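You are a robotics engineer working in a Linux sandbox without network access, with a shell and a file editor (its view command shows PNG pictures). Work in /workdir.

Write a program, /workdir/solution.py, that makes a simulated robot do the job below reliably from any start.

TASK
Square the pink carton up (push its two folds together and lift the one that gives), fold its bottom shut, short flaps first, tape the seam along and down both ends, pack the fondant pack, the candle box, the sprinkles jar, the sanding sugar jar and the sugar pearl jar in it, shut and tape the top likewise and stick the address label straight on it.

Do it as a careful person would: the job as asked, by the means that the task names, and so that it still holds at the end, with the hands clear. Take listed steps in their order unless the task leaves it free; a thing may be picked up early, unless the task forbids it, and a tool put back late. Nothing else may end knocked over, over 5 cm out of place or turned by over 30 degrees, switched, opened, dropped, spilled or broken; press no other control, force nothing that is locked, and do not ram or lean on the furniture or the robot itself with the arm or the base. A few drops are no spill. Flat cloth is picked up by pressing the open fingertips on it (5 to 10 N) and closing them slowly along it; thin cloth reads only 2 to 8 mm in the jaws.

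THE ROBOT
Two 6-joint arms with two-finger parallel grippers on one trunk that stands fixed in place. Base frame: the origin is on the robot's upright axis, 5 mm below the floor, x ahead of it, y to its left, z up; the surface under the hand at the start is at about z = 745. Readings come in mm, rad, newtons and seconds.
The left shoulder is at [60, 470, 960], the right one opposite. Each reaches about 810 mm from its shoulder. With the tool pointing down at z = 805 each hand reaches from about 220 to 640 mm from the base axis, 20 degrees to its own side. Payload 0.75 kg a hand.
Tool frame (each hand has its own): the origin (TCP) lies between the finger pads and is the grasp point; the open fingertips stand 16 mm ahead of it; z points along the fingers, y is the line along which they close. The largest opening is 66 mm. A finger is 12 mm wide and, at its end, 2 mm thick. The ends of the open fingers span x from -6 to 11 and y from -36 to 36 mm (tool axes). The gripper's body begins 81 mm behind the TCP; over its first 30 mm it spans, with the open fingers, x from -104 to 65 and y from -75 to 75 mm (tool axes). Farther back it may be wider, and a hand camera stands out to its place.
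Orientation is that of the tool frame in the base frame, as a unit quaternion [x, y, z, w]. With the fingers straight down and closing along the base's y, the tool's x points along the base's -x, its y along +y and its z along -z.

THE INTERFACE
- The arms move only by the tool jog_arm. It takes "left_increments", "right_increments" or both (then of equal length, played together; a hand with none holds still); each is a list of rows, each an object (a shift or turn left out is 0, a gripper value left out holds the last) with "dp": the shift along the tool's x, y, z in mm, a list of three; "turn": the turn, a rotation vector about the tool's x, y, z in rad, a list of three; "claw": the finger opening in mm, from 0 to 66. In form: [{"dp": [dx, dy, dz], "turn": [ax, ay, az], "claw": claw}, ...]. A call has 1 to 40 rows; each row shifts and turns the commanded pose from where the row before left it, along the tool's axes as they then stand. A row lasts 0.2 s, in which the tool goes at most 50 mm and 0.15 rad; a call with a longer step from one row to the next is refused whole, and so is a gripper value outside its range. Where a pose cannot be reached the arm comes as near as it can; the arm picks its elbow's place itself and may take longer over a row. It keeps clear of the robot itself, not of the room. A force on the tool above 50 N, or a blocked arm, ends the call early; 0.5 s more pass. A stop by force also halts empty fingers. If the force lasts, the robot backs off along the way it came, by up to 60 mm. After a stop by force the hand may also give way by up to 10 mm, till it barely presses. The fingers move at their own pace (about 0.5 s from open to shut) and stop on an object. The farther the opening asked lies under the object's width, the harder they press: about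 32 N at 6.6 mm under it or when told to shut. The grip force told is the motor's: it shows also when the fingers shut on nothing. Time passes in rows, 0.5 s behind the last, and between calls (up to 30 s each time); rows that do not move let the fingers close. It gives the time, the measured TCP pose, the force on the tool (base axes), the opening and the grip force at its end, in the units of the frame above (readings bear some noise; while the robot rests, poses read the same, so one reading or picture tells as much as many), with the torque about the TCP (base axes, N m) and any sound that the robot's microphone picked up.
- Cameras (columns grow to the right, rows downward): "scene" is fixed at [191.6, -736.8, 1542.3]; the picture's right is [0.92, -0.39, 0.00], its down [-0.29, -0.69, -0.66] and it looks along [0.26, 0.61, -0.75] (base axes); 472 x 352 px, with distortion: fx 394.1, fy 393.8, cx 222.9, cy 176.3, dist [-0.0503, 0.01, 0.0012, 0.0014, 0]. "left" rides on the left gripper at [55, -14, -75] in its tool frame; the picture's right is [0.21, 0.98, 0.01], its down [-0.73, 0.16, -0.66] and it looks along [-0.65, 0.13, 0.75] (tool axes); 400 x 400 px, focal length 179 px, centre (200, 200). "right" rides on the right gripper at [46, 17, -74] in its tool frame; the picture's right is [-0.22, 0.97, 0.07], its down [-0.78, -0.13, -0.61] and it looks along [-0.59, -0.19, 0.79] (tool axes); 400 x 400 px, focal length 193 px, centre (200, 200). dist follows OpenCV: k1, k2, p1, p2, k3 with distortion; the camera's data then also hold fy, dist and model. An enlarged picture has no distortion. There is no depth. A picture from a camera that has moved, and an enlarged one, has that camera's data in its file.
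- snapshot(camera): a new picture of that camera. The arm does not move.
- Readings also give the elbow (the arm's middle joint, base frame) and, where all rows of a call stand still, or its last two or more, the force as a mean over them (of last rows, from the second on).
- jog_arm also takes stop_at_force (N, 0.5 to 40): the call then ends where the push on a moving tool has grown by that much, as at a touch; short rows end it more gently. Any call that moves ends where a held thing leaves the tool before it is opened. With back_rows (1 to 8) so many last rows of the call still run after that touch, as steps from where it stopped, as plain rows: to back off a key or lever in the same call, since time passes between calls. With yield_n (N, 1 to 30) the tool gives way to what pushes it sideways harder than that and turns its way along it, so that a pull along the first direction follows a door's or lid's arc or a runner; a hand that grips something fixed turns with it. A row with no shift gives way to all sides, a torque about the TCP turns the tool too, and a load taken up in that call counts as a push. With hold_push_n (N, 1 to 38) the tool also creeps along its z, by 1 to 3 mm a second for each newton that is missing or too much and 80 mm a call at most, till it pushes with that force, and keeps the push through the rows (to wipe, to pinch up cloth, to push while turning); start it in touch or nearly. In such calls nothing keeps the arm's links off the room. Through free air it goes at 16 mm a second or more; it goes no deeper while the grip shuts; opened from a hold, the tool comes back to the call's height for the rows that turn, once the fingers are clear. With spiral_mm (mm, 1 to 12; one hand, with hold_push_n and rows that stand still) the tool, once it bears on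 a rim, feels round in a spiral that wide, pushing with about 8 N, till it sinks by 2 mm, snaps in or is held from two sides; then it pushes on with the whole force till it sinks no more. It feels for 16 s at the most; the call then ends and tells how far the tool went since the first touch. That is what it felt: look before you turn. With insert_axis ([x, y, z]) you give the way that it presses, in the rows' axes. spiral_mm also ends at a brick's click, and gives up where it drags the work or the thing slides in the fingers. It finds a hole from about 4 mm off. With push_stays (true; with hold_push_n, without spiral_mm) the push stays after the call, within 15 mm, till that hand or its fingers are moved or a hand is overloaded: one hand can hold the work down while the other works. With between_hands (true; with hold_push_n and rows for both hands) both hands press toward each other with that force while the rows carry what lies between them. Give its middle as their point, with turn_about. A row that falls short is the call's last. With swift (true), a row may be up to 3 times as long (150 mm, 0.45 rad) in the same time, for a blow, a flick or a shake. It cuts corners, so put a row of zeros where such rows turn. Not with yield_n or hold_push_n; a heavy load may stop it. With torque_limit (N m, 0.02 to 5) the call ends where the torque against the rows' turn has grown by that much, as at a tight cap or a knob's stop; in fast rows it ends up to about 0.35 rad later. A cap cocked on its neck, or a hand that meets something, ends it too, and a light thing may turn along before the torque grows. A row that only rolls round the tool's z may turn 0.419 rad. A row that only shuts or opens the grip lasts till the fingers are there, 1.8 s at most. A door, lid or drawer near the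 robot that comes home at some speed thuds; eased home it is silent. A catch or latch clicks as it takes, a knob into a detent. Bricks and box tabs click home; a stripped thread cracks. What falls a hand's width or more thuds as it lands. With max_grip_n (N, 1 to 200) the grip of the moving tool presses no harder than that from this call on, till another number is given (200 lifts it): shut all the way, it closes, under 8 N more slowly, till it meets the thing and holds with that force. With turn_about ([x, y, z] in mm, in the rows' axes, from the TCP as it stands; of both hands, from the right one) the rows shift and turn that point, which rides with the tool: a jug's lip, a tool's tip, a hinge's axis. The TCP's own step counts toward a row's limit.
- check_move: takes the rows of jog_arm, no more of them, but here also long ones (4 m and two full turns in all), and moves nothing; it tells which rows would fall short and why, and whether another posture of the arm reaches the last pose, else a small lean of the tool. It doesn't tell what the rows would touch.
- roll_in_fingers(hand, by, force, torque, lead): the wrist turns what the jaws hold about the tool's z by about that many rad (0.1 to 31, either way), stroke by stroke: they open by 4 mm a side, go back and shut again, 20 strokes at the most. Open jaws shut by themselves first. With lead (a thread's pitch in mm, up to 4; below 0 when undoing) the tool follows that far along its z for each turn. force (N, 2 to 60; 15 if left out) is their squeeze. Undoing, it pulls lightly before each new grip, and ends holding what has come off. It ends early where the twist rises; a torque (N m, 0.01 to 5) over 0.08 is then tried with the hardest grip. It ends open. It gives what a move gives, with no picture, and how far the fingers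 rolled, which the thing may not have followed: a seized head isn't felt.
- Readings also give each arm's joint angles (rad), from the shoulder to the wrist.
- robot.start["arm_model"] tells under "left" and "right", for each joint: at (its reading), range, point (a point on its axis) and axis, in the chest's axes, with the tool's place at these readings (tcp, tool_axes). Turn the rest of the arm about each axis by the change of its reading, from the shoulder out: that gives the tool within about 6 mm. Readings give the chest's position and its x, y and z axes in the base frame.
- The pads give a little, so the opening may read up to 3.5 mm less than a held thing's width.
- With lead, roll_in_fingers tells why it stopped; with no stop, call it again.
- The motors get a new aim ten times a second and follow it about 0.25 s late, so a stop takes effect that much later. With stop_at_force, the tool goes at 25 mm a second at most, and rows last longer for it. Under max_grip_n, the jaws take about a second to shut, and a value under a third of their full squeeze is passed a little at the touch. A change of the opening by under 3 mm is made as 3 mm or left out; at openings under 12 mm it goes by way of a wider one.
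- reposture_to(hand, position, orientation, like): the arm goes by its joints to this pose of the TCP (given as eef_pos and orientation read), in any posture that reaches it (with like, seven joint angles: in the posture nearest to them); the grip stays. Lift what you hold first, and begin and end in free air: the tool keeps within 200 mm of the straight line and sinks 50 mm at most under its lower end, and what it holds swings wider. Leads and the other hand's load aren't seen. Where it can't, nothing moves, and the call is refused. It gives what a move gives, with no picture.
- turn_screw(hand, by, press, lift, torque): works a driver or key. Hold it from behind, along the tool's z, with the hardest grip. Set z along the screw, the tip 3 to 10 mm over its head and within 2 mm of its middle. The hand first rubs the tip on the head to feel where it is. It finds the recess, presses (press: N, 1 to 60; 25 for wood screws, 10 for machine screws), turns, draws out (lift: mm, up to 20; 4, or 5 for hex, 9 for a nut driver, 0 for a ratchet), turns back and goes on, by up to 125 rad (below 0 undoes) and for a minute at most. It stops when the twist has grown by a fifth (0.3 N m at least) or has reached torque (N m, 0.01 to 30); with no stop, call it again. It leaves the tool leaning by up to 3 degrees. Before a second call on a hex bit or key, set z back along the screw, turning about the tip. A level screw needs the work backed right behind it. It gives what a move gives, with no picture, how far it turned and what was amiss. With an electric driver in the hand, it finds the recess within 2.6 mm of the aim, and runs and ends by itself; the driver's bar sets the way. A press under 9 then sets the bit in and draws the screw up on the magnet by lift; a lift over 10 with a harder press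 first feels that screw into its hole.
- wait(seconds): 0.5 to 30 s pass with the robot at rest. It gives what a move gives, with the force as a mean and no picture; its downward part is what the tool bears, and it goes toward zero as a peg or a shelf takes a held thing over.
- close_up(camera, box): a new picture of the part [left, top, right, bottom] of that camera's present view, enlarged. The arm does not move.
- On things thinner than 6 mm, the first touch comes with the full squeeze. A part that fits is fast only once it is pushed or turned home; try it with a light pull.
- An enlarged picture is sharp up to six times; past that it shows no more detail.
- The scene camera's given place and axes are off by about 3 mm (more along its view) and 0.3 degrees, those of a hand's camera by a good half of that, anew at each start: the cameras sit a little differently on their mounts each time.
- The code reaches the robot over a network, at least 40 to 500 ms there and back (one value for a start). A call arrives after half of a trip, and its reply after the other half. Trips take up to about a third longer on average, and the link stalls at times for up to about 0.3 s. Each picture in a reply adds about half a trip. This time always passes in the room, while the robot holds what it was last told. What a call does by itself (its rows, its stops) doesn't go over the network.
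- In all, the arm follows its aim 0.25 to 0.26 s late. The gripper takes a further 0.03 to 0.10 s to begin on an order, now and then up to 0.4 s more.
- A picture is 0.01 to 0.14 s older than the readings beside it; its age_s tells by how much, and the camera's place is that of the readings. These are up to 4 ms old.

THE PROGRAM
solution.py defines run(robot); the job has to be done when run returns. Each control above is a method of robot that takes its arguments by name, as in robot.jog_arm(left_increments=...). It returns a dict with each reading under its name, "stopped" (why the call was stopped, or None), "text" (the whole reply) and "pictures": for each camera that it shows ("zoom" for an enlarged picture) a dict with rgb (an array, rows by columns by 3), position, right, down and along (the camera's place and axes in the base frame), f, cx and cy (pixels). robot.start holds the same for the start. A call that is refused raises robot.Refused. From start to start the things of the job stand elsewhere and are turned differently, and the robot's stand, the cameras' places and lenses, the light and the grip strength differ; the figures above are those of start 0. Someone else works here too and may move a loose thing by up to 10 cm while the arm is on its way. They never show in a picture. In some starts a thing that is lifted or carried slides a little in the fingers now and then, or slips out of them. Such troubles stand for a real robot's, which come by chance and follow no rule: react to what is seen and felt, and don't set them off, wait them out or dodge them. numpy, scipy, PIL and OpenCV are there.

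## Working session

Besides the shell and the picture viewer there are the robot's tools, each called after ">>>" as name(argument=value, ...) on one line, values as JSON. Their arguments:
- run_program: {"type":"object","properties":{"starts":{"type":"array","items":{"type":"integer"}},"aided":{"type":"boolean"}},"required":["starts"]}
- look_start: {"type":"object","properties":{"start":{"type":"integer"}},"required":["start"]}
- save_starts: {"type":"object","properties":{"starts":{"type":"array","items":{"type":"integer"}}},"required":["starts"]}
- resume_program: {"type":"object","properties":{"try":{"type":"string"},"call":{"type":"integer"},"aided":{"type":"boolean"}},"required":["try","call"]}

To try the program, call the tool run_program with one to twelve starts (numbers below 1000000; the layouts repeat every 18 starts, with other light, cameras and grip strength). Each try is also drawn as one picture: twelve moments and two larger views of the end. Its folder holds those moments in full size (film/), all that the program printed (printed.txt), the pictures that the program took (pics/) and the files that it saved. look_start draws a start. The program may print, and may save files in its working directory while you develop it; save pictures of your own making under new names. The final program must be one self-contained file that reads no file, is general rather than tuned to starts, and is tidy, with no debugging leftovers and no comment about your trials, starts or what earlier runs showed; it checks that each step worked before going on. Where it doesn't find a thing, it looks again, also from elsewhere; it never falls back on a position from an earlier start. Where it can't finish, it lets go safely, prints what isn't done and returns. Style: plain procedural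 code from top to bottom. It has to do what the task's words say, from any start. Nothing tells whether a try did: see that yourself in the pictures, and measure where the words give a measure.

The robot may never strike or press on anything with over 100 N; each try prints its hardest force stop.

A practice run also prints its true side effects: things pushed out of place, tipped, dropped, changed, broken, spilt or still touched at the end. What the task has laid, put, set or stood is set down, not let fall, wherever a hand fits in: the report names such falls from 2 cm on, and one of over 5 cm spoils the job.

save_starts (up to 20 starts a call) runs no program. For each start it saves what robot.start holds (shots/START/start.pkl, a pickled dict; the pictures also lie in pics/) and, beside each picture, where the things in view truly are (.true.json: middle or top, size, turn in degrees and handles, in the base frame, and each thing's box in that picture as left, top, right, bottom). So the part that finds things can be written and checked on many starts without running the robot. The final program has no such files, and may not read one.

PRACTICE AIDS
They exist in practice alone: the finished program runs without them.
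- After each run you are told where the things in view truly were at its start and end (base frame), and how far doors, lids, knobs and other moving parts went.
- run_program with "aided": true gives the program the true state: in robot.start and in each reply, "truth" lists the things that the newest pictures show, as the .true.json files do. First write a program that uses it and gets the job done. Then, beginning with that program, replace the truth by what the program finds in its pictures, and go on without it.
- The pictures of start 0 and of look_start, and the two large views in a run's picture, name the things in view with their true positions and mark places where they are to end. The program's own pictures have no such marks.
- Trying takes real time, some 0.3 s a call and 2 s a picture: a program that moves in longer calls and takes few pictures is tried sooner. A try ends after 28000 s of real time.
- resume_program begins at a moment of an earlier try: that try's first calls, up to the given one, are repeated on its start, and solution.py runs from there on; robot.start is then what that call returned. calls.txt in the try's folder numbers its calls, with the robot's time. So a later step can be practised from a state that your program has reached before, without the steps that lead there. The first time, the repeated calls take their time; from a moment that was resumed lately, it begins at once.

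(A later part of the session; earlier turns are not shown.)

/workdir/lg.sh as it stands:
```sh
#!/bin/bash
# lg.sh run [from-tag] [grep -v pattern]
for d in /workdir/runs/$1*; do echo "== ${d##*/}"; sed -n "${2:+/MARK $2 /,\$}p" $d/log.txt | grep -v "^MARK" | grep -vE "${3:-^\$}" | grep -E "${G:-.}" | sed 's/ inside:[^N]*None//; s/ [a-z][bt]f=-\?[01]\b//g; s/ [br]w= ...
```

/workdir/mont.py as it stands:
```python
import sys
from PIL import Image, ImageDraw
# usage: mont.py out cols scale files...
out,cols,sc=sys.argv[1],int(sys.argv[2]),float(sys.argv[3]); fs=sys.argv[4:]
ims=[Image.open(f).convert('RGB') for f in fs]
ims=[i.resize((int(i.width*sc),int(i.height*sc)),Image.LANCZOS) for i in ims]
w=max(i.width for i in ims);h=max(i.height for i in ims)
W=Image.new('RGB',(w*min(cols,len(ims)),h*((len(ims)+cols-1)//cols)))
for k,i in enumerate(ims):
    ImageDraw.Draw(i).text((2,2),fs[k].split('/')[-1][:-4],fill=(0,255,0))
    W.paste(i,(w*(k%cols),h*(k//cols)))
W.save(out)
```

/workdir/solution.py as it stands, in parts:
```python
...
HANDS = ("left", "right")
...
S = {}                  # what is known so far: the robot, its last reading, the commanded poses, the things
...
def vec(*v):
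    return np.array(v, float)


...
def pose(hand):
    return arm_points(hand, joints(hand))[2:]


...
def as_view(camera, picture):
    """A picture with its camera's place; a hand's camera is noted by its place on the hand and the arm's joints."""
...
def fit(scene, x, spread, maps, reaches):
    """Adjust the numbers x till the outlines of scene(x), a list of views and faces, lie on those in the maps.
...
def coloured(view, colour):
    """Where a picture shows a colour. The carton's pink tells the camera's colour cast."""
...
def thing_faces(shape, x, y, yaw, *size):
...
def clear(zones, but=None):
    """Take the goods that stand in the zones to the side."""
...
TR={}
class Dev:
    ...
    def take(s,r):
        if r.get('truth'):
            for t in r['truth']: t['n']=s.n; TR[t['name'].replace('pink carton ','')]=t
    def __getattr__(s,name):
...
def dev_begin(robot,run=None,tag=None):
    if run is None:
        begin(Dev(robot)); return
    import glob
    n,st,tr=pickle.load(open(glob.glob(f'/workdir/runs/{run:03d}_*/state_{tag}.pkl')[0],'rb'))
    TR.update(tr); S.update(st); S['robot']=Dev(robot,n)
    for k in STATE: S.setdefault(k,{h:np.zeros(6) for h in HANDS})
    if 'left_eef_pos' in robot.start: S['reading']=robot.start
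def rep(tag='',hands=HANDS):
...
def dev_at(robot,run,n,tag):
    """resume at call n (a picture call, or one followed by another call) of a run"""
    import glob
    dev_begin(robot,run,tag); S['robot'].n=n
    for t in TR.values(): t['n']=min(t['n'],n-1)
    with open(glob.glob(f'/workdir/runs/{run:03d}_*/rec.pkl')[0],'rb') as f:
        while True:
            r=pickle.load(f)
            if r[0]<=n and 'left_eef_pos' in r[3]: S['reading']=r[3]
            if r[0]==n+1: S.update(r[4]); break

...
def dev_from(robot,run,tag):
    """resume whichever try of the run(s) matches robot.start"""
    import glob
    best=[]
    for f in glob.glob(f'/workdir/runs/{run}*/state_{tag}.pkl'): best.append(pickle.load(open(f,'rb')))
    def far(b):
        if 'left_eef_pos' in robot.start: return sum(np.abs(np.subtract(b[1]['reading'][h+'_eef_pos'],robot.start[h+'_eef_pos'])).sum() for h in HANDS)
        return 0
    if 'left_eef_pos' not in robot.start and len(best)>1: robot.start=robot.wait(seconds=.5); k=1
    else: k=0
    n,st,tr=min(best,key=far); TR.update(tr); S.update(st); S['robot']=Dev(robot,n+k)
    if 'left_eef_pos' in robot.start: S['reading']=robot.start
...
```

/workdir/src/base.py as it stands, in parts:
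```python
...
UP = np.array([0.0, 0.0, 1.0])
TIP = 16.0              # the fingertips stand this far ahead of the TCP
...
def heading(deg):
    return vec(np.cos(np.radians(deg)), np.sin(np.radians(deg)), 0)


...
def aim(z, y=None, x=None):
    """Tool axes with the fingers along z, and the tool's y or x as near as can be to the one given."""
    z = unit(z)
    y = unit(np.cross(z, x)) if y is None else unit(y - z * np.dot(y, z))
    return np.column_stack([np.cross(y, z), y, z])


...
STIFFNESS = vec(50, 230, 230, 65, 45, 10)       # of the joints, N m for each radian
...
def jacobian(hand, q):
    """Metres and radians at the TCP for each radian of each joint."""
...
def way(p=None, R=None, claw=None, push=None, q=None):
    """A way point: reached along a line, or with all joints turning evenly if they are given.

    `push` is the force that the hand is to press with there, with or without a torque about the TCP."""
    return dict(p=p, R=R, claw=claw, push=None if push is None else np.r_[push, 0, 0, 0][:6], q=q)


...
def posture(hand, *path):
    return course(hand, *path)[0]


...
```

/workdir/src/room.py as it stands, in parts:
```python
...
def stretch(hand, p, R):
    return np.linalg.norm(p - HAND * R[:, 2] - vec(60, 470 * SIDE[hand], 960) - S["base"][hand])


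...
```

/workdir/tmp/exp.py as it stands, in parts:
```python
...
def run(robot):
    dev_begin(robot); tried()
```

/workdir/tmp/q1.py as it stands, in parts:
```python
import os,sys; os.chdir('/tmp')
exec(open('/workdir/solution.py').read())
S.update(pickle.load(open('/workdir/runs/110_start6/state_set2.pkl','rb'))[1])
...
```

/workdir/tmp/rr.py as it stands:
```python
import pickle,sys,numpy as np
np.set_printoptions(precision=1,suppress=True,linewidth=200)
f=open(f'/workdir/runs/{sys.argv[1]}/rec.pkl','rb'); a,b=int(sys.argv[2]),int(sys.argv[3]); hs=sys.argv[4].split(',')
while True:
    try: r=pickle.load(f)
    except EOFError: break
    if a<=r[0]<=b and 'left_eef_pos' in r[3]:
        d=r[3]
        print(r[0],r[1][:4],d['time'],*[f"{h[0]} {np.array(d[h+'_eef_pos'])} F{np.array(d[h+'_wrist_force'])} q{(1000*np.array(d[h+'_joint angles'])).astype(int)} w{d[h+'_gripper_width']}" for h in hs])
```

View /workdir/runs/116_start0/film.png

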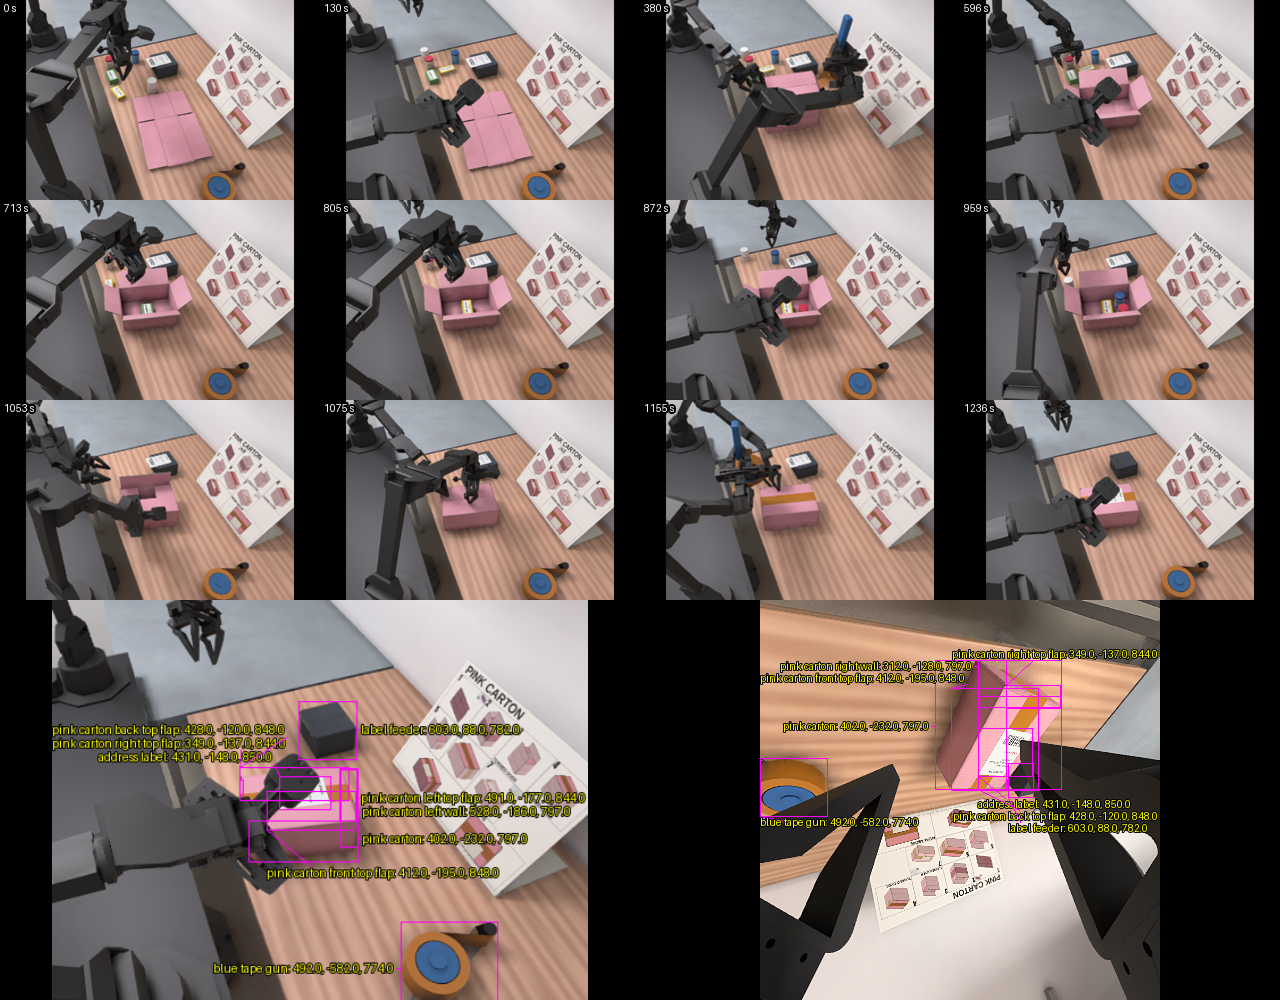

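```bash
cd /workdir && ./lg.sh 116_start5 blue "TRUE" | head -24; ./lg.sh 116_start3 fondant "TRUE|carton" | head -24
```

```text
== 116_start5
[475] carton [417 -163 -15 91 -54 -57 -48 -55] err [-0.5 -0.4 0.4] 89 in 0.76 out 0.02 [40 70 72]
[480] seen white jar [301 217 -90] err [4.8 -3.4 0 ] sc 0.80 [0.1 0.1] [194 0]
[483] grip white jar | l p[300 219 806] e[0 2 -2] F[-1 1 2] w44.1
shift white jar left 80 [297.3 52.6 808.1]
[486] put | l p[296 54 807] e[-1 2 -1] F[2 -2 2] w44.1
[489] seen white jar [298 56 -90] err [3.8 -2.4 0 ] sc 0.79 [0.1 0.1] [243 0]
[494] carton [417 -163 -15 91 -54 -56 -48 -50] err [-0.5 -0.8 0.3] 89 in 0.76 out 0.02 [41 62 69]
[499] seen white jar [298 56 -90] err [3.9 -2.8 0 ] sc 0.79 [0.1 0.1] [206 0]
[502] grip white jar | l p[297 57 806] e[-1 1 -2] F[0 0 3] w44.1
shift white jar left 80 [297.3 52.6 808.1]
[505] put | l p[296 52 807] e[-1 0 -1] F[2 -2 2] w44.1
[508] seen white jar [297 52 -90] err [4.2 -2.9 0 ] sc 0.79 [0.1 0.1] [243 0]
[513] carton [417 -163 -15 91 -53 -56 -48 -50] err [-0.7 -0.9 0.4] 89 in 0.75 out 0.02 [44 41 71]
[517] seen white jar [289 54 -90] err [-3.2 -1 0 ] sc 0.70 [0.1 0.1] [197 175]
[520] grip white jar | r p[289 52 805] e[0 -1 -3] F[3 7 3] w44.0
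 [522] heard: thud, thud, thud, thud | stopped in row 3 (right hand): the held thing left the tool; the commanded pose is now the measured one
[523] put | r p[356 -145 879] e[0 0 0] F[1 1 2] w0.3
[526] seen white jar [322 199 -90] err [124.3 366.9 0 ] sc 0.29 [0.3 0.7] [74 49]
[530] carton [417 -163 -15 91 -54 -57 -48 -55] err [-0.6 -0.6 0.3] 89 in 0.76 out 0.02 [30 63 72]
[533] restate right [24 -1 -8 -21 -6 23] [5 0 -12 0 -3 5]
[536] seen white jar [440 288 -90] err [242.6 456 0 ] sc 0.41 [0.3 0.2] [76 0]
[541] carton [417 -163 -15 91 -53 -57 -48 -49] err [-0.8 -0.7 0.4] 89 in 0.75 out 0.02 [40 47 72]
[546] seen white jar [445 190 -90] err [247.5 358.2 0 ] sc 0.74 [0.5 0.8] [0 158]
== 116_start3
[348] seen candle box [348 204 -69] err [12.2 6 24.6] sc 0.45 [0.2 0.3] [23 2]
[358] seen candle box [336 198 -94] err [-0.1 0.4 0.4] sc 0.63 [0.2 0.1] [78 0]
[366] restate right [-18 -12 1 13 4 -17] [-7 -5 -4 9 1 -8]
[369] seen candle box [348 204 -68] err [12.5 6.2 26 ] sc 0.42 [0.3 0.5] [18 2]
[379] seen candle box [336 198 -94] err [-0.1 0.8 0.3] sc 0.65 [0.2 0.1] [75 0]
[389] seen candle box [347 203 -70] err [11.5 5.2 24.2] sc 0.43 [0.3 0.4] [25 0]
[399] seen candle box [336 199 -94] err [-0.1 0.9 0.2] sc 0.63 [0.2 0.1] [76 0]
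[409] seen candle box [349 202 -68] err [12.7 4.3 26.3] sc 0.41 [0.3 0.4] [21 2]
[419] seen candle box [336 198 -94] err [-0.1 0.3 0.5] sc 0.64 [0.2 0.1] [79 0]
END pack Failed('the candle box could not be packed') [('pack', 1085)]
survey=37 square=116 stood=122 set=148 far=161 fork=165 right=169 out=171 bshut=196 pre=205 anchor=219 cut=229 btaped=234 btape=234 flip=247 set2=258 splay=305 fondant=339 
```

```bash
cd /workdir && cat src/things.py
```

```text
# ---------------------------------------------------------------- finding the things on the table

# The colour, shape, usual size and spread of the size of each thing.
KINDS = {"leaflet": ("white", "sheet", (40, 420, 2), (0.01, 0.01, 0.01)),
         "label": ("white", "sheet", (114, 76, 74.5), (0.01, 0.01, 1)), "gun": ("blue", "gun", (128, 20, 43.5), (0.01, 0.01, 0.01)),
         "fondant pack": ("green", "box", (76, 45, 32), (5, 4, 3)), "candle box": ("yellow", "box", (79, 42, 25), (5, 4, 3)),
         "red jar": ("red", "jar", (45, 45, 69), (3, 0.01, 6)), "blue jar": ("blue", "jar", (45, 45, 69), (3, 0.01, 6)),
         "white jar": ("white", "jar", (45, 45, 69), (3, 0.01, 6))}


def coloured(view, colour):
    """Where a picture shows a colour. The carton's pink tells the camera's colour cast."""
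    cast = S["pink"][view["camera"]] - (0.32, 0.06)
    red, blue = np.moveaxis(view["tint"] - cast, -1, 0)
    wood = S["wood"][view["camera"]] - cast
    mask = {"red": (red > 0.62) & (blue > -0.3), "blue": blue - red > 0.4, "green": (red < -0.1) & (blue < -0.1),
            "yellow": (np.abs(red - 0.1) < 0.18) & (blue < min(wood[1] - 0.22, -0.6)),
            "white": (np.hypot(red, blue) < 0.12) & (view["light"] > 0.8 * S["bright"][view["camera"]])}[colour]
    mask = (mask & (view["light"] > 55)).astype(np.uint8)
    for patch in cv2.findContours(cv2.morphologyEx(mask, cv2.MORPH_CLOSE, np.ones((5, 5))), cv2.RETR_LIST, cv2.CHAIN_APPROX_SIMPLE)[0]:
        if colour in ("green", "yellow"):
            cv2.fillConvexPoly(mask, cv2.convexHull(patch), 1)
    if colour == "white":
        mask = cv2.morphologyEx(mask, cv2.MORPH_CLOSE, np.ones((5, 5)))
    return mask.astype(np.float32)


def prisms(shape, length, width, height):
    """The parts of a thing that bear its colour: each one's outline from above, its foot and its top."""
    square, circle = vec((1, 1), (-1, 1), (-1, -1), (1, -1)) / 2, 0.51 * np.array([heading(deg)[:2] for deg in range(0, 360, 30)])
    return {"sheet": [(square * (length, width), height - 0.2, height)], "box": [(square * (length, width), 0, height)],
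            "jar": [(circle * length, height - 14, height)],
            "gun": [(square * (length, width) + (4, 0), 14.5, height), (circle * 75 + (132, 27), 54, 55)]}[shape]


def thing_faces(shape, x, y, yaw, *size):
    faces = []
    for ring, foot, top in prisms(shape, *size):
        low, high = np.insert(ring, 2, foot, 1), np.insert(ring, 2, top, 1)
        faces += [(low[i - 1], low[i], high[i], high[i - 1]) for i in range(len(ring))]
        faces += [(high[i], high[i + 1], high[-i - 2], high[-i - 1]) for i in range(len(ring) // 2 - 1)]
    return np.array(faces) @ spin(UP, yaw).T + (x, y, S["table"])


def note(name, numbers):
    """Keep a thing's place, turn and size, and the room that it takes."""
    numbers[2] = numbers[2] if name == "gun" else wrap(numbers[2], 180)
    numbers[4] = numbers[3] if "jar" in name else numbers[4]
    S["seen"][name] = numbers
    foot, axes, (length, width, height) = vec(*numbers[:2], S["table"]), spin(UP, numbers[2]), numbers[3:]
    middle, size = {"leaflet": ((50, 0, 130), (10, 420, 297)), "label": ((14, 0, 37.5), (142, 120, 75)),
                    "gun": ((132, 27, 29), (112, 112, 58))}.get(name, ((0, 0, height / 2), (length + 1.5, width + 1.5, height)))
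    S["things"][name] = block(foot + axes @ middle, axes @ spin(vec(0, 1, 0), 26 * (name == "leaflet")), size, "jar" in name or name == "gun")
    if name == "gun":
        S["things"]["handle"] = block(foot + 29 * UP, axes, (122, 22, 30))
        S["things"]["roller"] = block(foot + axes @ (195, -25, 29), axes, (105, 45, 58))


def seek(name, views, within=140):
    """Look for a thing in the views, so far from where it was last seen. Tells whether it was found."""
    colour, shape, size, spread = KINDS[name]
    last = S["seen"].get(name)
    if last is not None:
        size, spread = last[3:], (0.01, 0.01, 0.01)
    grid, maps = plan_grid(S["table"] + size[2] - 3), [coloured(view, colour) for view in views]
    plans = np.array([sample(np.where(blackish(view) & (shown == 0) & (name != "label"), np.nan, shown), project(view, grid))
                      for view, shown in zip(views, maps)])
    plan = np.float32(np.nansum(plans, 0) / (np.isfinite(plans).sum(0) + 0.2))
    allowed = S["top"] & (last is None or np.linalg.norm(grid[..., :2] - last[:2], axis=2) < within)
    if colour == "white" and name != "leaflet":
        allowed &= gaps(grid, [S["things"]["leaflet"]]) > 25
    places = []
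    for yaw in range(-90, {"jar": -89, "gun": 270}.get(shape, 90), 10):
        body = np.zeros((101, 101), np.uint8)
        for ring, _, _ in prisms(shape, *size):
            cv2.fillConvexPoly(body, np.int32(400 + 2 * ring @ spin(UP, yaw)[1::-1, :2].T), 1, shift=3)
        border = swollen(body, 4) & ~swollen(body, 1)
        score = allowed * cv2.filter2D(plan, -1, np.float32(body / body.sum() - border / border.sum()), borderType=cv2.BORDER_CONSTANT)
        places.append((score.max(), *grid.reshape(-1, 3)[score.argmax(), :2], yaw))
    score, *place = max(places)

    def scene(numbers):
        faces = thing_faces(shape, *numbers)
        return [(view, faces) for view in views]

    numbers, doubt, agree = fit(scene, np.r_[place, size], np.r_[8, 8, 0.01 if shape == "jar" else 8, spread], maps, (6, 4, 3, 2))
    S["dbg"] = score, doubt, agree
    seen_log(name, numbers, score, doubt, agree)
    if score < 0.12 or doubt[:2].max() > 4 + 9 * (name == "leaflet"):
        return False
    note(name, numbers)
    return True


def look_for(name, hand):
    """Find a thing anew from where the hand is, or else from elsewhere."""
    views = [snap(hand), snap("scene")]
    if not seek(name, views):
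        for x, y in ((300, 330), (420, 200), (300, 100)):
            place = vec(x, SIDE[hand] * y - 150 * (hand == "right"), S["table"])
            travel(**{hand: [aloft(hand, *aimed(hand), 250), onto(hand, looking(place + 330 * UP, place + (100, 0, 0), 0))]})
            views.append(snap(hand))
        if not seek(name, views[2:] + [snap("scene")], 2000):
            raise Failed(f"the {name} is not to be seen")


def find_table(views):
    """Note the table's tint, and which points of the plan lie on the table."""
    grid, plans = plan_grid(S["table"]), []
    S["wood"], S["bright"] = {}, {}
    for camera in S["pink"]:
        own = [view for view in views if view["camera"] == camera]
        seen = np.vstack([sample(np.dstack([view["tint"], view["light"], pink(view)]), project(view, grid[45:110:2, 60:270:2])) for view in own])
        S["wood"][camera], S["bright"][camera] = np.median(seen[seen[..., 3] < 0.3][:, :2], 0), np.median(seen[seen[..., 3] > 0.7][:, 2])
        plans += [sample(pink(view) + likeness(view, S["wood"][camera], (0.07, 0.12)), project(view, grid)) for view in own]
    bare = np.nansum(plans, 0) / (np.isfinite(plans).sum(0) + 0.5) > 0.45
    count, labels, stats, _ = cv2.connectedComponentsWithStats(swollen(~swollen(~bare, 3), 3).astype(np.uint8))
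    top = np.zeros(bare.shape, np.uint8)
    cv2.fillConvexPoly(top, cv2.convexHull(cv2.findNonZero(np.uint8(labels == 1 + stats[1:, 4].argmax()))), 1)
    S["top"] = top > 0
    S["edge"] = grid[S["top"] & (np.abs(grid[..., 1] - WORK_Y) < 30)][:, 0].min()


def on_table(points):
    """How far the points lie inside the table's edge."""
    inside = 4 * cv2.distanceTransform(np.uint8(S["top"]), cv2.DIST_L2, 5)
    return np.nan_to_num(sample(inside, (points[None, :, 1::-1] - plan_grid(0)[0, 0, 1::-1]) / 4)[0])


def survey():
    views, S["flat"] = calibrate(look_round())
    for hand in HANDS:
        S["aim"][hand] = S["aim"][hand] + S["offset"][hand]
        S["command"][hand] = S["command"][hand][0] + S["base"][hand], S["command"][hand][1]
    find_table(views)
    S.update({"seen": {}, "things": {}, "carton blocks": []})
    for name in KINDS:
        if not seek(name, views):
            raise Failed(f"the {name} is not to be seen")
    choose_work_place(175)
```

```bash
cd /workdir && grep -H "thud" runs/*/log.txt | cut -c6-150 | tail -20; python3 tmp/rr.py 116_start5 518 523 right; python3 mont.py tmp/a.png 4 0.75 runs/116_start5*/p0516.png runs/116_start5*/p0507.png runs/116_start3*/p0347.png runs/116_start3*/p0357.png; cat runs/116_start5/printed.txt | head
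```

```text
088_start3/log.txt:  [189] heard: thud
116_start5/log.txt:  [522] heard: thud, thud, thud, thud | stopped in row 3 (right hand): the held thing left the tool; the commanded pose is now
518 jog_ 1001.5 r [296.9  54.7 844.3] F[4.6 7.9 1.1] q[1154  932    0  796  -17 1400 1410] w65.6
519 jog_ 1003.0 r [295.3  56.7 809.5] F[1.9 4.  3.4] q[1157  976    0  829  -17 1321 1415] w65.6
520 jog_ 1006.0 r [294.9  56.9 808.5] F[3.4 7.2 3.5] q[1157  976    0  831  -17 1319 1415] w44.0
521 jog_ 1007.5 r [294.3  55.8 855.7] F[ 0.5  1.3 -8.6] q[1157  929    0  764  -17 1440 1415] w44.0
522 jog_ 1009.8 r [282.7  31.5 957.7] F[-3.1 -7.  -2.5] q[1159  738    0  780  -17 1609 1415] w12.1
523 jog_ 1014.6 r [ 362.3 -142.8  882.7] F[1.  1.8 2.6] q[ 831  375    0 1663  -12 1042 -501] w0.3
```

View /workdir/tmp/a.png

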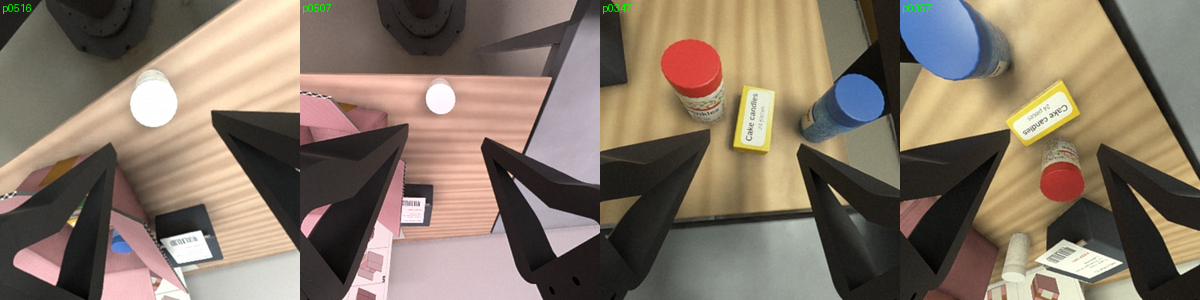

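```bash
cd /workdir && cat > tmp/ld.py <<'E'
import os,sys,glob; os.chdir('/tmp')
exec(open('/workdir/solution.py').read())
log=print
def load(run,tag):
    global D,REC
    D=glob.glob(f'/workdir/runs/{run}*')[0]; n,st,tr=pickle.load(open(f'{D}/state_{tag}.pkl','rb')); S.update(st); TR.clear(); TR.update(tr)
    S['robot']=type('R',(),{'n':n}); REC={}
    with open(D+'/rec.pkl','rb') as f:
        while True:
            try: r=pickle.load(f)
            except EOFError: break
            REC[r[0]]=r
def at(n):
    k=max(k for k in REC if k<=n and 'left_eef_pos' in REC[k][3]); S['reading']=REC[k][3]; S['robot'].n=n
    for k in sorted(REC):
        if k<=n:
            for t in REC[k][3].get('truth') or []: t['n']=k; TR[t['name'].replace('pink carton ','')]=t
def view(n):
    at(n); (c,p),=REC[n][3]['pics'].items()
    return as_view(c,dict(p,rgb=cv2.imread(f'{D}/p{n:04d}.png')[:,:,::-1].copy()))
E
cat > tmp/t.py <<'E'
exec(open('/workdir/tmp/ld.py').read())
load('116_start5','blue'); print(S['seen']['white jar'],S['table'],S['edge'],{h:np.degrees(S['offset'][h]) for h in HANDS},S['mount'])
for n,g,h in ((516,520,'right'),(498,502,'left')):
    v=view(n); sz=S['seen']['white jar'][3:]
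    x,d,a=fit(lambda x:[(v,thing_faces('jar',*x))],np.r_[293,55,0,sz],(8,8,.01,.01,.01,8),[coloured(v,'white')],(8,6,4,3,2))
    at(g); p,R=pose(h); print(x,d,a,R.T@(vec(x[0],x[1],S['table']+x[5])-p),TR['sugar pearl jar']['size'])
load('116_start3','fondant'); ims=[]
for n in (347,348,357):
    v=view(n); ims.append(cv2.resize(np.hstack([v['rgb'],np.dstack([coloured(v,'yellow')*255]*3)]).astype(np.uint8),(600,300)))
    print(S['wood'][v['camera']]-S['pink'][v['camera']]+(.32,.06))
v=view(347); c=S['pink']['left']-(.32,.06); np.set_printoptions(precision=2)
print((v['tint'][160,170:250:4]-c).T)
cv2.imwrite('/workdir/tmp/a.png',np.hstack(ims[:2])[:,:,::-1])
E
python3 -W ignore tmp/t.py
```

```text
[301.1 217.9  90.   44.7  44.7  74.4] 738.6716798855616 252.0 {'left': array([-0.5,  0.7,  0. ,  1.9,  0.8, -3.5]), 'right': array([-0. , -0. ,  0. ,  1. ,  1.5,  0.6])} {'left': array([-3. , -1.9,  1.2,  0. ,  0. ,  0. ]), 'right': array([ 1. , -1.4,  1.4, -0. ,  0. ,  0. ]), 'scene': array([-0.4,  0.5,  1.2,  0. , -0. ,  0. ])}
[290.   53.2  -0.   44.7  44.7  72.9] [0.2 0.1 0.  0.  0.  0.4] [198] [-0.3  0.8 -6.3] [45.0, 45.0, 73.0]
[297.8  55.8   0.   44.7  44.7  75.5] [0.2 0.1 0.  0.  0.  0.4] [212] [-0.8 -1.1 -8.2] [45.0, 45.0, 73.0]
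[ 0.2 -0.3]
[ 0.2 -0.2]
[ 0.2 -0.3]
[[ 0.18  0.19  0.19  0.23  0.11  0.08  0.02  0.03  0.03  0.03  0.02  0.03  0.03  0.04  0.05  0.12  0.16  0.17  0.17  0.17]
 [-0.2  -0.2  -0.21 -0.86 -0.83 -0.48 -0.02 -0.01 -0.   -0.   -0.01 -0.    0.   -0.14 -0.3  -0.41 -0.2  -0.19 -0.19 -0.18]]
```

View /workdir/tmp/a.png

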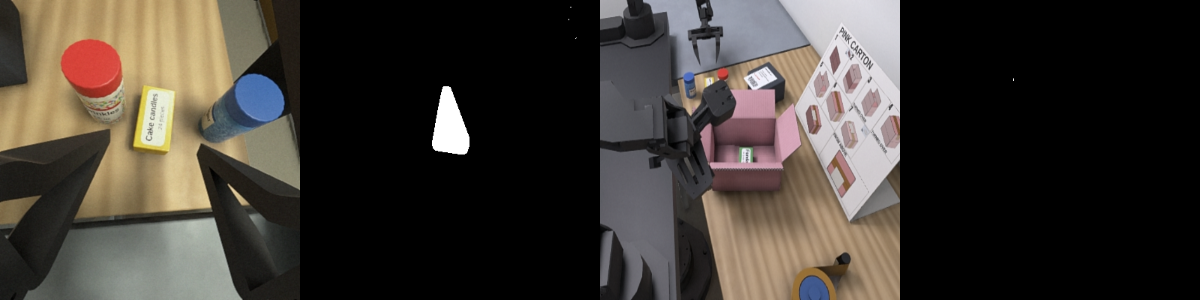

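```bash
cd /workdir && cat > tmp/t.py <<'E'
exec(open('/workdir/tmp/ld.py').read())
load('116_start2','survey'); np.set_printoptions(precision=2)
for x,y,yaw in ((348,-210,-95),(471,-252,-100),(424,-239,-60),(469,-317,-129),(385,-180,-79),(445,-160,-79)):
    a,b=heading(yaw),heading(yaw+90); o=[]
    for R,sh in ((aim(-UP,x=a),0),(aim(-UP+.45*a,x=a),0),(aim(-UP-.3*b,x=-b),20),(aim(-UP-.45*b,x=-b),20)):
        p=vec(x,y,S['table']+11)+33*a-sh*b-TIP*R[:,2]
        try: q=posture('right',way(p,R))
        except Failed: o.append('none'); continue
        J=jacobian('right',q); w=[]
        for f in (-1,1):
            r=R@vec(0,.034*f,.016); Jt=J[:3]+np.cross(J[3:].T,r).T; C=1000*Jt@np.diag(1/STIFFNESS)@Jt.T; w.append((np.hypot(*C[2,:2])/C[2,2],C[2,2]))
        o.append('%.2f/%.2f s%d'%(*max(w),stretch('right',p,R)))
    print(x,y,yaw,o)
E
python3 -W ignore tmp/t.py; G="press|stopped" ./lg.sh 116_start2; G="\] carton|shift|put" W=110 ./lg.sh 116_start1 splay | sed 's/ err.*//' | uniq -f1
```

```text
348 -210 -95 ['1.00/0.88 s367', '0.46/0.91 s433', '0.64/0.80 s399', '0.45/0.85 s420']
471 -252 -100 ['0.79/1.29 s449', '0.47/1.31 s504', '0.51/1.14 s484', '0.38/1.20 s507']
424 -239 -60 ['0.83/1.26 s434', '0.67/1.24 s440', '0.38/0.99 s476', '0.22/1.06 s503']
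469 -317 -129 ['0.86/1.05 s412', '0.37/1.10 s489', '0.65/1.03 s436', '0.52/1.07 s453']
385 -180 -79 ['0.85/1.17 s423', '0.53/1.18 s469', '0.49/1.00 s460', '0.34/1.06 s485']
445 -160 -79 ['0.72/1.50 s483', '0.49/1.50 s525', '0.43/1.28 s521', '0.31/1.35 s546']
== 116_start2
[71] press | r p[342 -243 768] e[-2 -1 0] F[-8 -6 24] w65.1
 [72] stopped in row 4 (right hand): the force on the tool passed its limit at 56 N (the readings are from after the stop); the commanded pose is now the measured one
END square Stopped('a hand was stopped in row 4 (right hand): the force on the tool passed its limit at 56 N (the readings are from after the stop); the commanded pose is now the m
survey=38 
== 116_start1
[296] carton [413 -162 -16 92 -50 -59 -48 -53]
shift fondant pack left 75 [272.2 74.8 766.9]
[307] put | l p[271 72 771] e[-1 -2 4] F[0 2 11] w46.0
[315] carton [412 -162 -16 92 -49 -57 -48 -49]
shift fondant pack left 75 [272.2 74.8 766.9]
[327] put | l p[273 73 770] e[1 -1 2] F[-3 8 3] w46.0
[335] carton [413 -162 -16 92 -49 -57 -47 -49]
[345] put | r p[410 -172 774] e[0 -3 -1] F[1 0 2] w46.0
[350] carton [413 -162 -16 92 -49 -57 -48 -52]
shift candle box left 67 [268.4 60.4 759.2]
[362] put | l p[267 60 765] e[-1 0 5] F[-5 8 9] w43.3
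[370] carton [412 -193 -23 92 -49 -56 -47 -51]
[380] put | r p[411 -200 798] e[2 0 -1] F[1 1 2] w43.3
[385] carton [412 -193 -23 92 -50 -57 -47 -52]
[396] carton [412 -193 -23 92 -50 -57 -47 -51]
shift red jar left 80 [264.5 45.9 798.3]
[407] put | l p[264 46 797] e[0 1 -2] F[0 0 0] w44.5
[415] carton [412 -193 -23 92 -50 -58 -47 -51]
[425] put | r p[457 -249 807] e[-1 0 1] F[1 0 1] w44.5
[430] carton [414 -194 -23 92 -50 -57 -47 -50]
shift blue jar left 80 [260.6 31.4 797.9]
[441] put | l p[262 33 796] e[2 2 -2] F[0 -1 0] w44.9
[450] carton [414 -194 -23 92 -49 -57 -47 -50]
[460] put | r p[485 -183 804] e[-1 3 -1] F[1 0 1] w44.5
[465] carton [418 -194 -24 92 -49 -55 -48 -52]
shift white jar left 80 [260.6 31.4 797.8]
[476] put | l p[260 30 799] e[0 -1 1] F[-3 4 6] w44.5
[484] carton [418 -193 -24 92 -49 -55 -48 -51]
[494] put | r p[358 -167 804] e[-2 0 -2] F[2 0 0] w44.5
[500] carton [414 -192 -24 92 -49 -60 -48 -52]
survey=38 square=107 stood=113 set=131 far=144 fork=148 right=152 out=154 bshut=180 pre=190 anchor=204 cut=214 btaped=219 btape=219 flip=232 set2=243 splay=292 fondant=346 candle=381 red=426 blue=461 white=495 pack=496 
```

```bash
cd /workdir && cat > tp.sh <<'E'
#!/bin/bash
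# tape logs
for d in /workdir/runs/$1*; do echo "== ${d##*/}"; grep -E "roller|heard|MARK (pre|cut)|END" $d/log.txt | sed 's/heard: //; s/rip/r/g; s/MARK \([a-z]*\) call \([0-9]*\).*/\1=\2/; s/\[ */[/g; s/\.\([] ]\)/\1/g; s/  */ /g; s/ in hand \[[^]]*\]//; s/moved/mv/; s/roller/R/; s/ \[[^]]*\] lean/ lean/' | awk '/^ \[/{h=h $0; next} {print $0 h; h=""}'; done
E
chmod +x tp.sh; ./tp.sh 116_start4; ./tp.sh 116_start0
```

```text
== 116_start4
Mz -0.11 mv [1 -0] R [144.1 -2.1 -34.3] lean -7.6 skew -0.3 cant 0.5
pre=193
Mz -0.78 mv [1 -0] R [126.4 2.1 -41 ] lean -7.0 skew -1.3 cant 0.4 [194] r
Mz -0.66 mv [1 -0] R [126.1 6.8 -14.4] lean -6.6 skew 1.9 cant -0.8
Mz -0.00 mv [1 -0] R [134.1 6.2 29.2] lean -5.0 skew -0.6 cant -1.9
Mz 0.28 mv [1 0] R [40.4 2.8 17 ] lean 0.4 skew 2.3 cant -0.9 [204] snap, r, r
Mz 0.23 mv [0 -1] R [39.7 7.1 17.3] lean 0.1 skew -1.4 cant -0.9
Mz 0.40 mv [0 -1] R [-136.5 -1.6 -23.4] lean 55.6 skew -1.0 cant 0.1 [210] r, r, r
Mz 0.53 mv [0 -1] R [-127.4 -1.1 -46.7] lean 52.0 skew -1.5 cant 0.1
Mz 0.60 mv [0 -1] R [-128.7 -0.6 -46.9] lean 51.3 skew -1.5 cant -0.0
Mz 0.57 mv [0 -1] R [-128.3 -1.2 -50.5] lean 50.4 skew -1.7 cant -0.0
Mz 0.72 mv [0 -1] R [-129.1 0.9 -51.3] lean 49.7 skew -1.7 cant -1.0
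Mz 0.81 mv [0 -1] R [-127.2 2.1 -54.1] lean 49.4 skew -1.7 cant -1.1 [221] r
Mz 1.04 mv [0 -1] R [-128.3 3.8 -58.8] lean 48.4 skew -1.1 cant -0.9
Mz 0.03 mv [0 -1] R [-193.4 7.1 62.6] lean -1.7 skew 2.2 cant -3.0 [225] snap
cut=227
Mz -0.11 mv [1 -0] R [145.3 0.6 -32.1] lean -7.7 skew 1.4 cant 0.3
pre=571
Mz -0.81 mv [0 -0] R [128.1 1.3 -37.4] lean -6.6 skew 0.5 cant 0.1
Mz -0.83 mv [0 -0] R [127 3.7 -37.4] lean -6.6 skew -0.7 cant 0.1 [574] r
Mz -0.77 mv [0 -0] R [127.7 10.7 -16.5] lean -5.4 skew 0.0 cant -0.7
Mz 0.16 mv [0 -0] R [132.2 15 29.5] lean -5.1 skew -2.7 cant -2.8 [578] r
Mz 0.27 mv [0 -0] R [43.9 13.3 17.5] lean 0.3 skew -1.7 cant -3.0 [585] r, r
Mz 0.30 mv [0 -0] R [43 16 17.5] lean 0.3 skew -5.0 cant -3.0
Mz 0.41 mv [0 -0] R [-133.5 10.5 -15.3] lean 56.9 skew 1.6 cant -2.0 [592] r, r, r
Mz 0.63 mv [1 -1] R [-128.5 12.9 -43.8] lean 51.6 skew 1.2 cant -2.2
Mz 0.57 mv [1 -1] R [-128.5 13.1 -44.8] lean 51.3 skew 1.9 cant -2.0
Mz 0.73 mv [1 -1] R [-127.8 12.4 -46.1] lean 51.2 skew 0.9 cant -2.2
Mz 0.64 mv [1 -0] R [-127.1 11.4 -47.4] lean 50.7 skew 0.9 cant -2.2 [601] r
Mz 0.99 mv [1 -0] R [-127.1 12.6 -53.2] lean 50.1 skew 0.3 cant -3.0 [603] snap, r
Mz -0.02 mv [2 -1] R [-190.7 19.1 65.6] lean -0.7 skew -0.7 cant -5.1 [605] snap
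cut=607
END ok
== 116_start0
Mz -0.07 mv [-1 1] R [145 0.3 -32.5] lean -7.4 skew -2.4 cant 1.6
pre=198
Mz -0.86 mv [-1 1] R [127.8 -0.4 -38.1] lean -6.9 skew -0.7 cant 1.1 [199] r
Mz -0.86 mv [-1 1] R [127.1 0.9 -13.6] lean -6.4 skew 0.5 cant 1.1 [201] r
Mz 0.08 mv [-1 1] R [134.5 15.2 29.1] lean -3.8 skew -2.8 cant -1.7
Mz 0.26 mv [-1 1] R [43.9 11.3 17 ] lean 0.8 skew -4.9 cant -2.0 [207] r, r
Mz 0.22 mv [-0 0] R [41.3 13.8 17.4] lean 0.3 skew -5.9 cant -2.0
Mz 0.40 mv [-0 0] R [-133.4 2.5 -18 ] lean 56.7 skew 0.5 cant -0.2 [213] r, r, r
Mz 0.85 mv [-0 0] R [-127.2 5.5 -42.5] lean 53.2 skew 0.2 cant -1.2 [216] r
Mz 0.93 mv [-0 0] R [-128.9 5.5 -48.1] lean 52.3 skew 0.2 cant -1.0
Mz -0.01 mv [-0 0] R [-203.7 7.7 69.4] lean -4.0 skew -1.8 cant -2.1 [220] snap
cut=222
Mz -0.00 mv [-0 1] R [141.4 1.6 -28.6] lean -8.1 skew 1.8 cant 0.8
pre=588
Mz -0.77 mv [-0 1] R [127.7 4.6 -36.5] lean -6.4 skew 0.1 cant 0.2 [589] r
Mz -0.89 mv [-0 1] R [126 5.6 -12 ] lean -6.0 skew 3.0 cant -0.3 [591] r
Mz -0.03 mv [-0 1] R [131 19.5 34.1] lean -4.7 skew -0.6 cant -2.8
Mz 0.23 mv [-0 1] R [45.3 11.4 16.6] lean 1.5 skew 2.2 cant -2.1 [598] r, r
Mz 0.25 mv [-0 1] R [43.2 12.5 16.8] lean 1.1 skew -0.7 cant -2.0
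Mz 0.41 mv [-0 1] R [-136.4 12.7 -13.3] lean 57.5 skew 2.6 cant -2.0 [604] r, r, r
Mz 0.64 mv [-0 1] R [-128 12.3 -37.3] lean 54.2 skew 2.2 cant -2.1 [607] r
Mz 0.95 mv [-0 1] R [-128.3 12.4 -42.6] lean 53.8 skew 2.2 cant -2.1
Mz -0.07 mv [-0 1] R [-201.5 6.6 69.5] lean -3.0 skew 3.0 cant -2.9 [611] snap
cut=613
END ok
```

```bash
cd /workdir && for k in 1 3 5; do ./tp.sh 116_start$k | sed 's/ lean [^ ]*//' | grep -v END; done; cd runs; python3 ../mont.py ../tmp/a.png 4 0.68 116_start4/p0{203,209,211,227,584,591,602,607}.png 116_start0/p0{212,222,603,613}.png
```

```text
== 116_start1
Mz -0.02 mv [-0 0] R [140.2 -1.8 -28.8] skew 0.9 cant 1.8
pre=190
Mz -0.78 mv [-0 0] R [126.9 0.6 -38.9] skew 0.7 cant 0.9 [191] r
Mz -0.82 mv [-0 0] R [127.7 8 -13 ] skew 0.9 cant 0.2 [193] r
Mz 0.25 mv [-0 -0] R [136.7 6.5 29.8] skew -0.7 cant -0.2
Mz 0.23 mv [-0 0] R [44.1 5 17 ] skew -0.1 cant 0.0 [199] r, r
Mz 0.25 mv [-1 -1] R [42.9 6.6 17.2] skew 0.2 cant 0.1
Mz 0.43 mv [-1 -1] R [-132.6 2.4 -17.7] skew -1.0 cant 1.1 [205] r, r, r
Mz 0.88 mv [-1 0] R [-127.3 6.9 -41.1] skew -2.3 cant -0.9 [208] r
Mz 0.87 mv [-1 0] R [-127.2 5.7 -47 ] skew -2.1 cant -0.3 [210] r
Mz -0.03 mv [-1 0] R [-202 7 69.9] skew -0.8 cant -0.2 [212] snap
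cut=214
== 116_start3
Mz -0.13 mv [-1 -1] R [142.7 1.8 -31.6] skew -0.6 cant 0.7
pre=205
Mz -1.00 mv [-1 -1] R [127.2 4.9 -38.5] skew -0.8 cant -0.0 [206] r
Mz -0.90 mv [-1 -1] R [128.9 6.4 -11.6] skew 2.1 cant -0.5 [208] r
Mz -0.03 mv [-1 -1] R [132.1 12.1 33.6] skew -1.5 cant -0.7
Mz 0.27 mv [-1 -0] R [45.1 4.4 16 ] skew -2.5 cant -0.0 [214] r, r
Mz 0.25 mv [-1 -4] R [42.3 6.9 16.2] skew -2.2 cant 0.2
Mz 0.44 mv [-1 -4] R [-135.3 6.3 -22.4] skew -1.0 cant 1.1 [220] r, r, r
Mz 0.86 mv [-1 -3] R [-127.6 6.9 -40.4] skew -2.4 cant -0.3 [223] r
Mz 1.02 mv [-1 -3] R [-127.5 6.7 -44.1] skew -2.5 cant 0.1 [225] r
Mz -0.04 mv [-1 -2] R [-200.7 5.9 69.3] skew -2.1 cant 0.2 [227] snap
cut=229
== 116_start5
Mz -0.09 mv [-0 0] R [145.3 -1.3 -34.5] skew -1.0 cant 0.5
pre=201
Mz -0.88 mv [-0 0] R [126.5 1.7 -38.8] skew -2.1 cant -0.0 [202] r
Mz -1.02 mv [-0 0] R [127 5.3 -12.3] skew -1.2 cant -0.8 [204] r
Mz -0.04 mv [-0 0] R [137.2 0.6 27.9] skew 3.2 cant -0.4
Mz 0.24 mv [-1 0] R [48.4 0.8 16.6] skew -1.1 cant -0.2 [212] r, r
Mz 0.31 mv [-1 0] R [46.7 1 16.7] skew -0.4 cant -0.1
Mz 0.46 mv [-1 0] R [-131.5 -1.3 -19.4] skew -0.5 cant 1.1 [218] r, r, r
Mz 0.84 mv [-0 1] R [-128.3 1.2 -42.8] skew -1.4 cant -0.0 [221] r
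Mz 1.15 mv [-0 1] R [-128.1 1.6 -48.6] skew -1.5 cant -0.1
Mz 0.01 mv [-0 1] R [-193 -2.2 64.1] skew 2.2 cant -0.3 [225] snap
cut=227Traceback (most recent call last):
  File "/workdir/runs/../mont.py", line 5, in <module>
    ims=[Image.open(f).convert('RGB') for f in fs]
         ~~~~~~~~~~^^^
    fp = builtins.open(filename, "rb")
FileNotFoundError: [Errno 2] No such file or directory: '116_start4/p0211.png'
```

View /workdir/tmp/a.png

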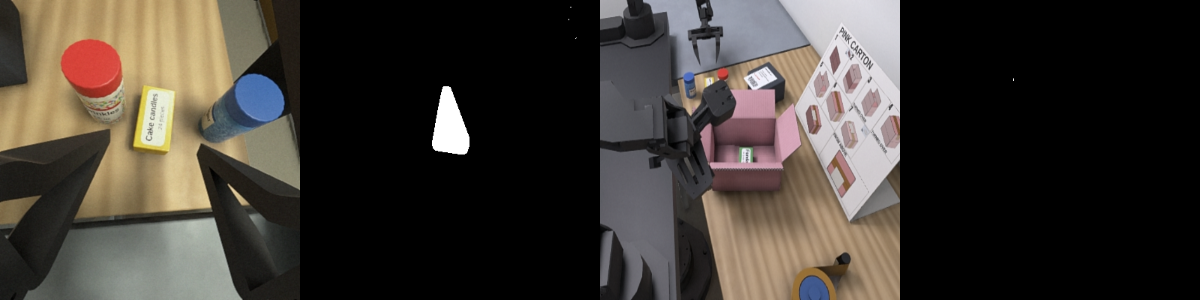

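```bash
cd /workdir && cat > pp.py <<'E'
import sys,glob,subprocess
# pp.py cols scale run:n,n,n ... (the first picture at or after each call)
fs=[]
for a in sys.argv[3:]:
    r,ns=a.split(':'); P=sorted(glob.glob(f'/workdir/runs/{r}/p0*.png') or glob.glob(f'/workdir/runs/{r}*/p0*.png'))
    fs+=[next((p for p in P if int(p[-8:-4])>=int(n)),P[-1]) for n in ns.split(',')]
subprocess.run(['python3','/workdir/mont.py','/workdir/tmp/a.png',sys.argv[1],sys.argv[2]]+fs)
E
python3 pp.py 4 0.68 116_start4:205,209,226,602,604,607 116_start0:222,613; grep -E "^\[?(19[4-9]|20[0-5])" runs/116_start4/calls.txt | cut -c1-100; python3 tmp/rr.py 116_start4 194 205 right
```

```text
194 397.9 s jog_arm
195 398.3 s close_up
196 400.8 s jog_arm
197 401.2 s close_up
198 403.5 s jog_arm
199 404.6 s jog_arm
200 405.7 s jog_arm
201 406.8 s jog_arm
202 407.9 s jog_arm
203 408.3 s close_up
204 413.5 s jog_arm
205 413.9 s close_up
194 jog_ 397.9 r [ 595.7 -186.7 1062.2] F[21.   1.5 -9.2] q[ 201  703    0 1393 2080 1368 1077] w21.7
196 jog_ 400.8 r [ 595.5 -181.8 1088.1] F[  3.4  -0.7 -12.1] q[ 208  667    0 1361 2063 1337 1164] w22.0
198 jog_ 403.5 r [ 596.7 -184.9 1131.1] F[  0.1   0.6 -11.1] q[ 201  609    0 1311 2032 1295 1194] w21.7
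199 jog_ 404.6 r [ 596.6 -184.9 1131.2] F[  1.6  -1.  -11.2] q[ 201  609    0 1309 2032 1295 1194] w21.7
200 jog_ 405.7 r [ 596.5 -184.5 1131.9] F[ 4.4  1.5 -9.6] q[ 201  609    0 1309 2029 1295 1194] w21.7
201 jog_ 406.8 r [ 598.5 -189.  1132.5] F[  2.9   1.2 -10.3] q[ 194  607    0 1309 2029 1295 1194] w21.7
202 jog_ 407.9 r [ 598.  -188.9 1134.1] F[ 0.4  0.8 -9.7] q[ 194  607    0 1309 2037 1300 1194] w21.7
204 jog_ 413.5 r [ 488.6 -163.2 1125.7] F[9.3 2.2 5.5] q[ 304  344    0 1803 2142 1367  836] w21.7
```

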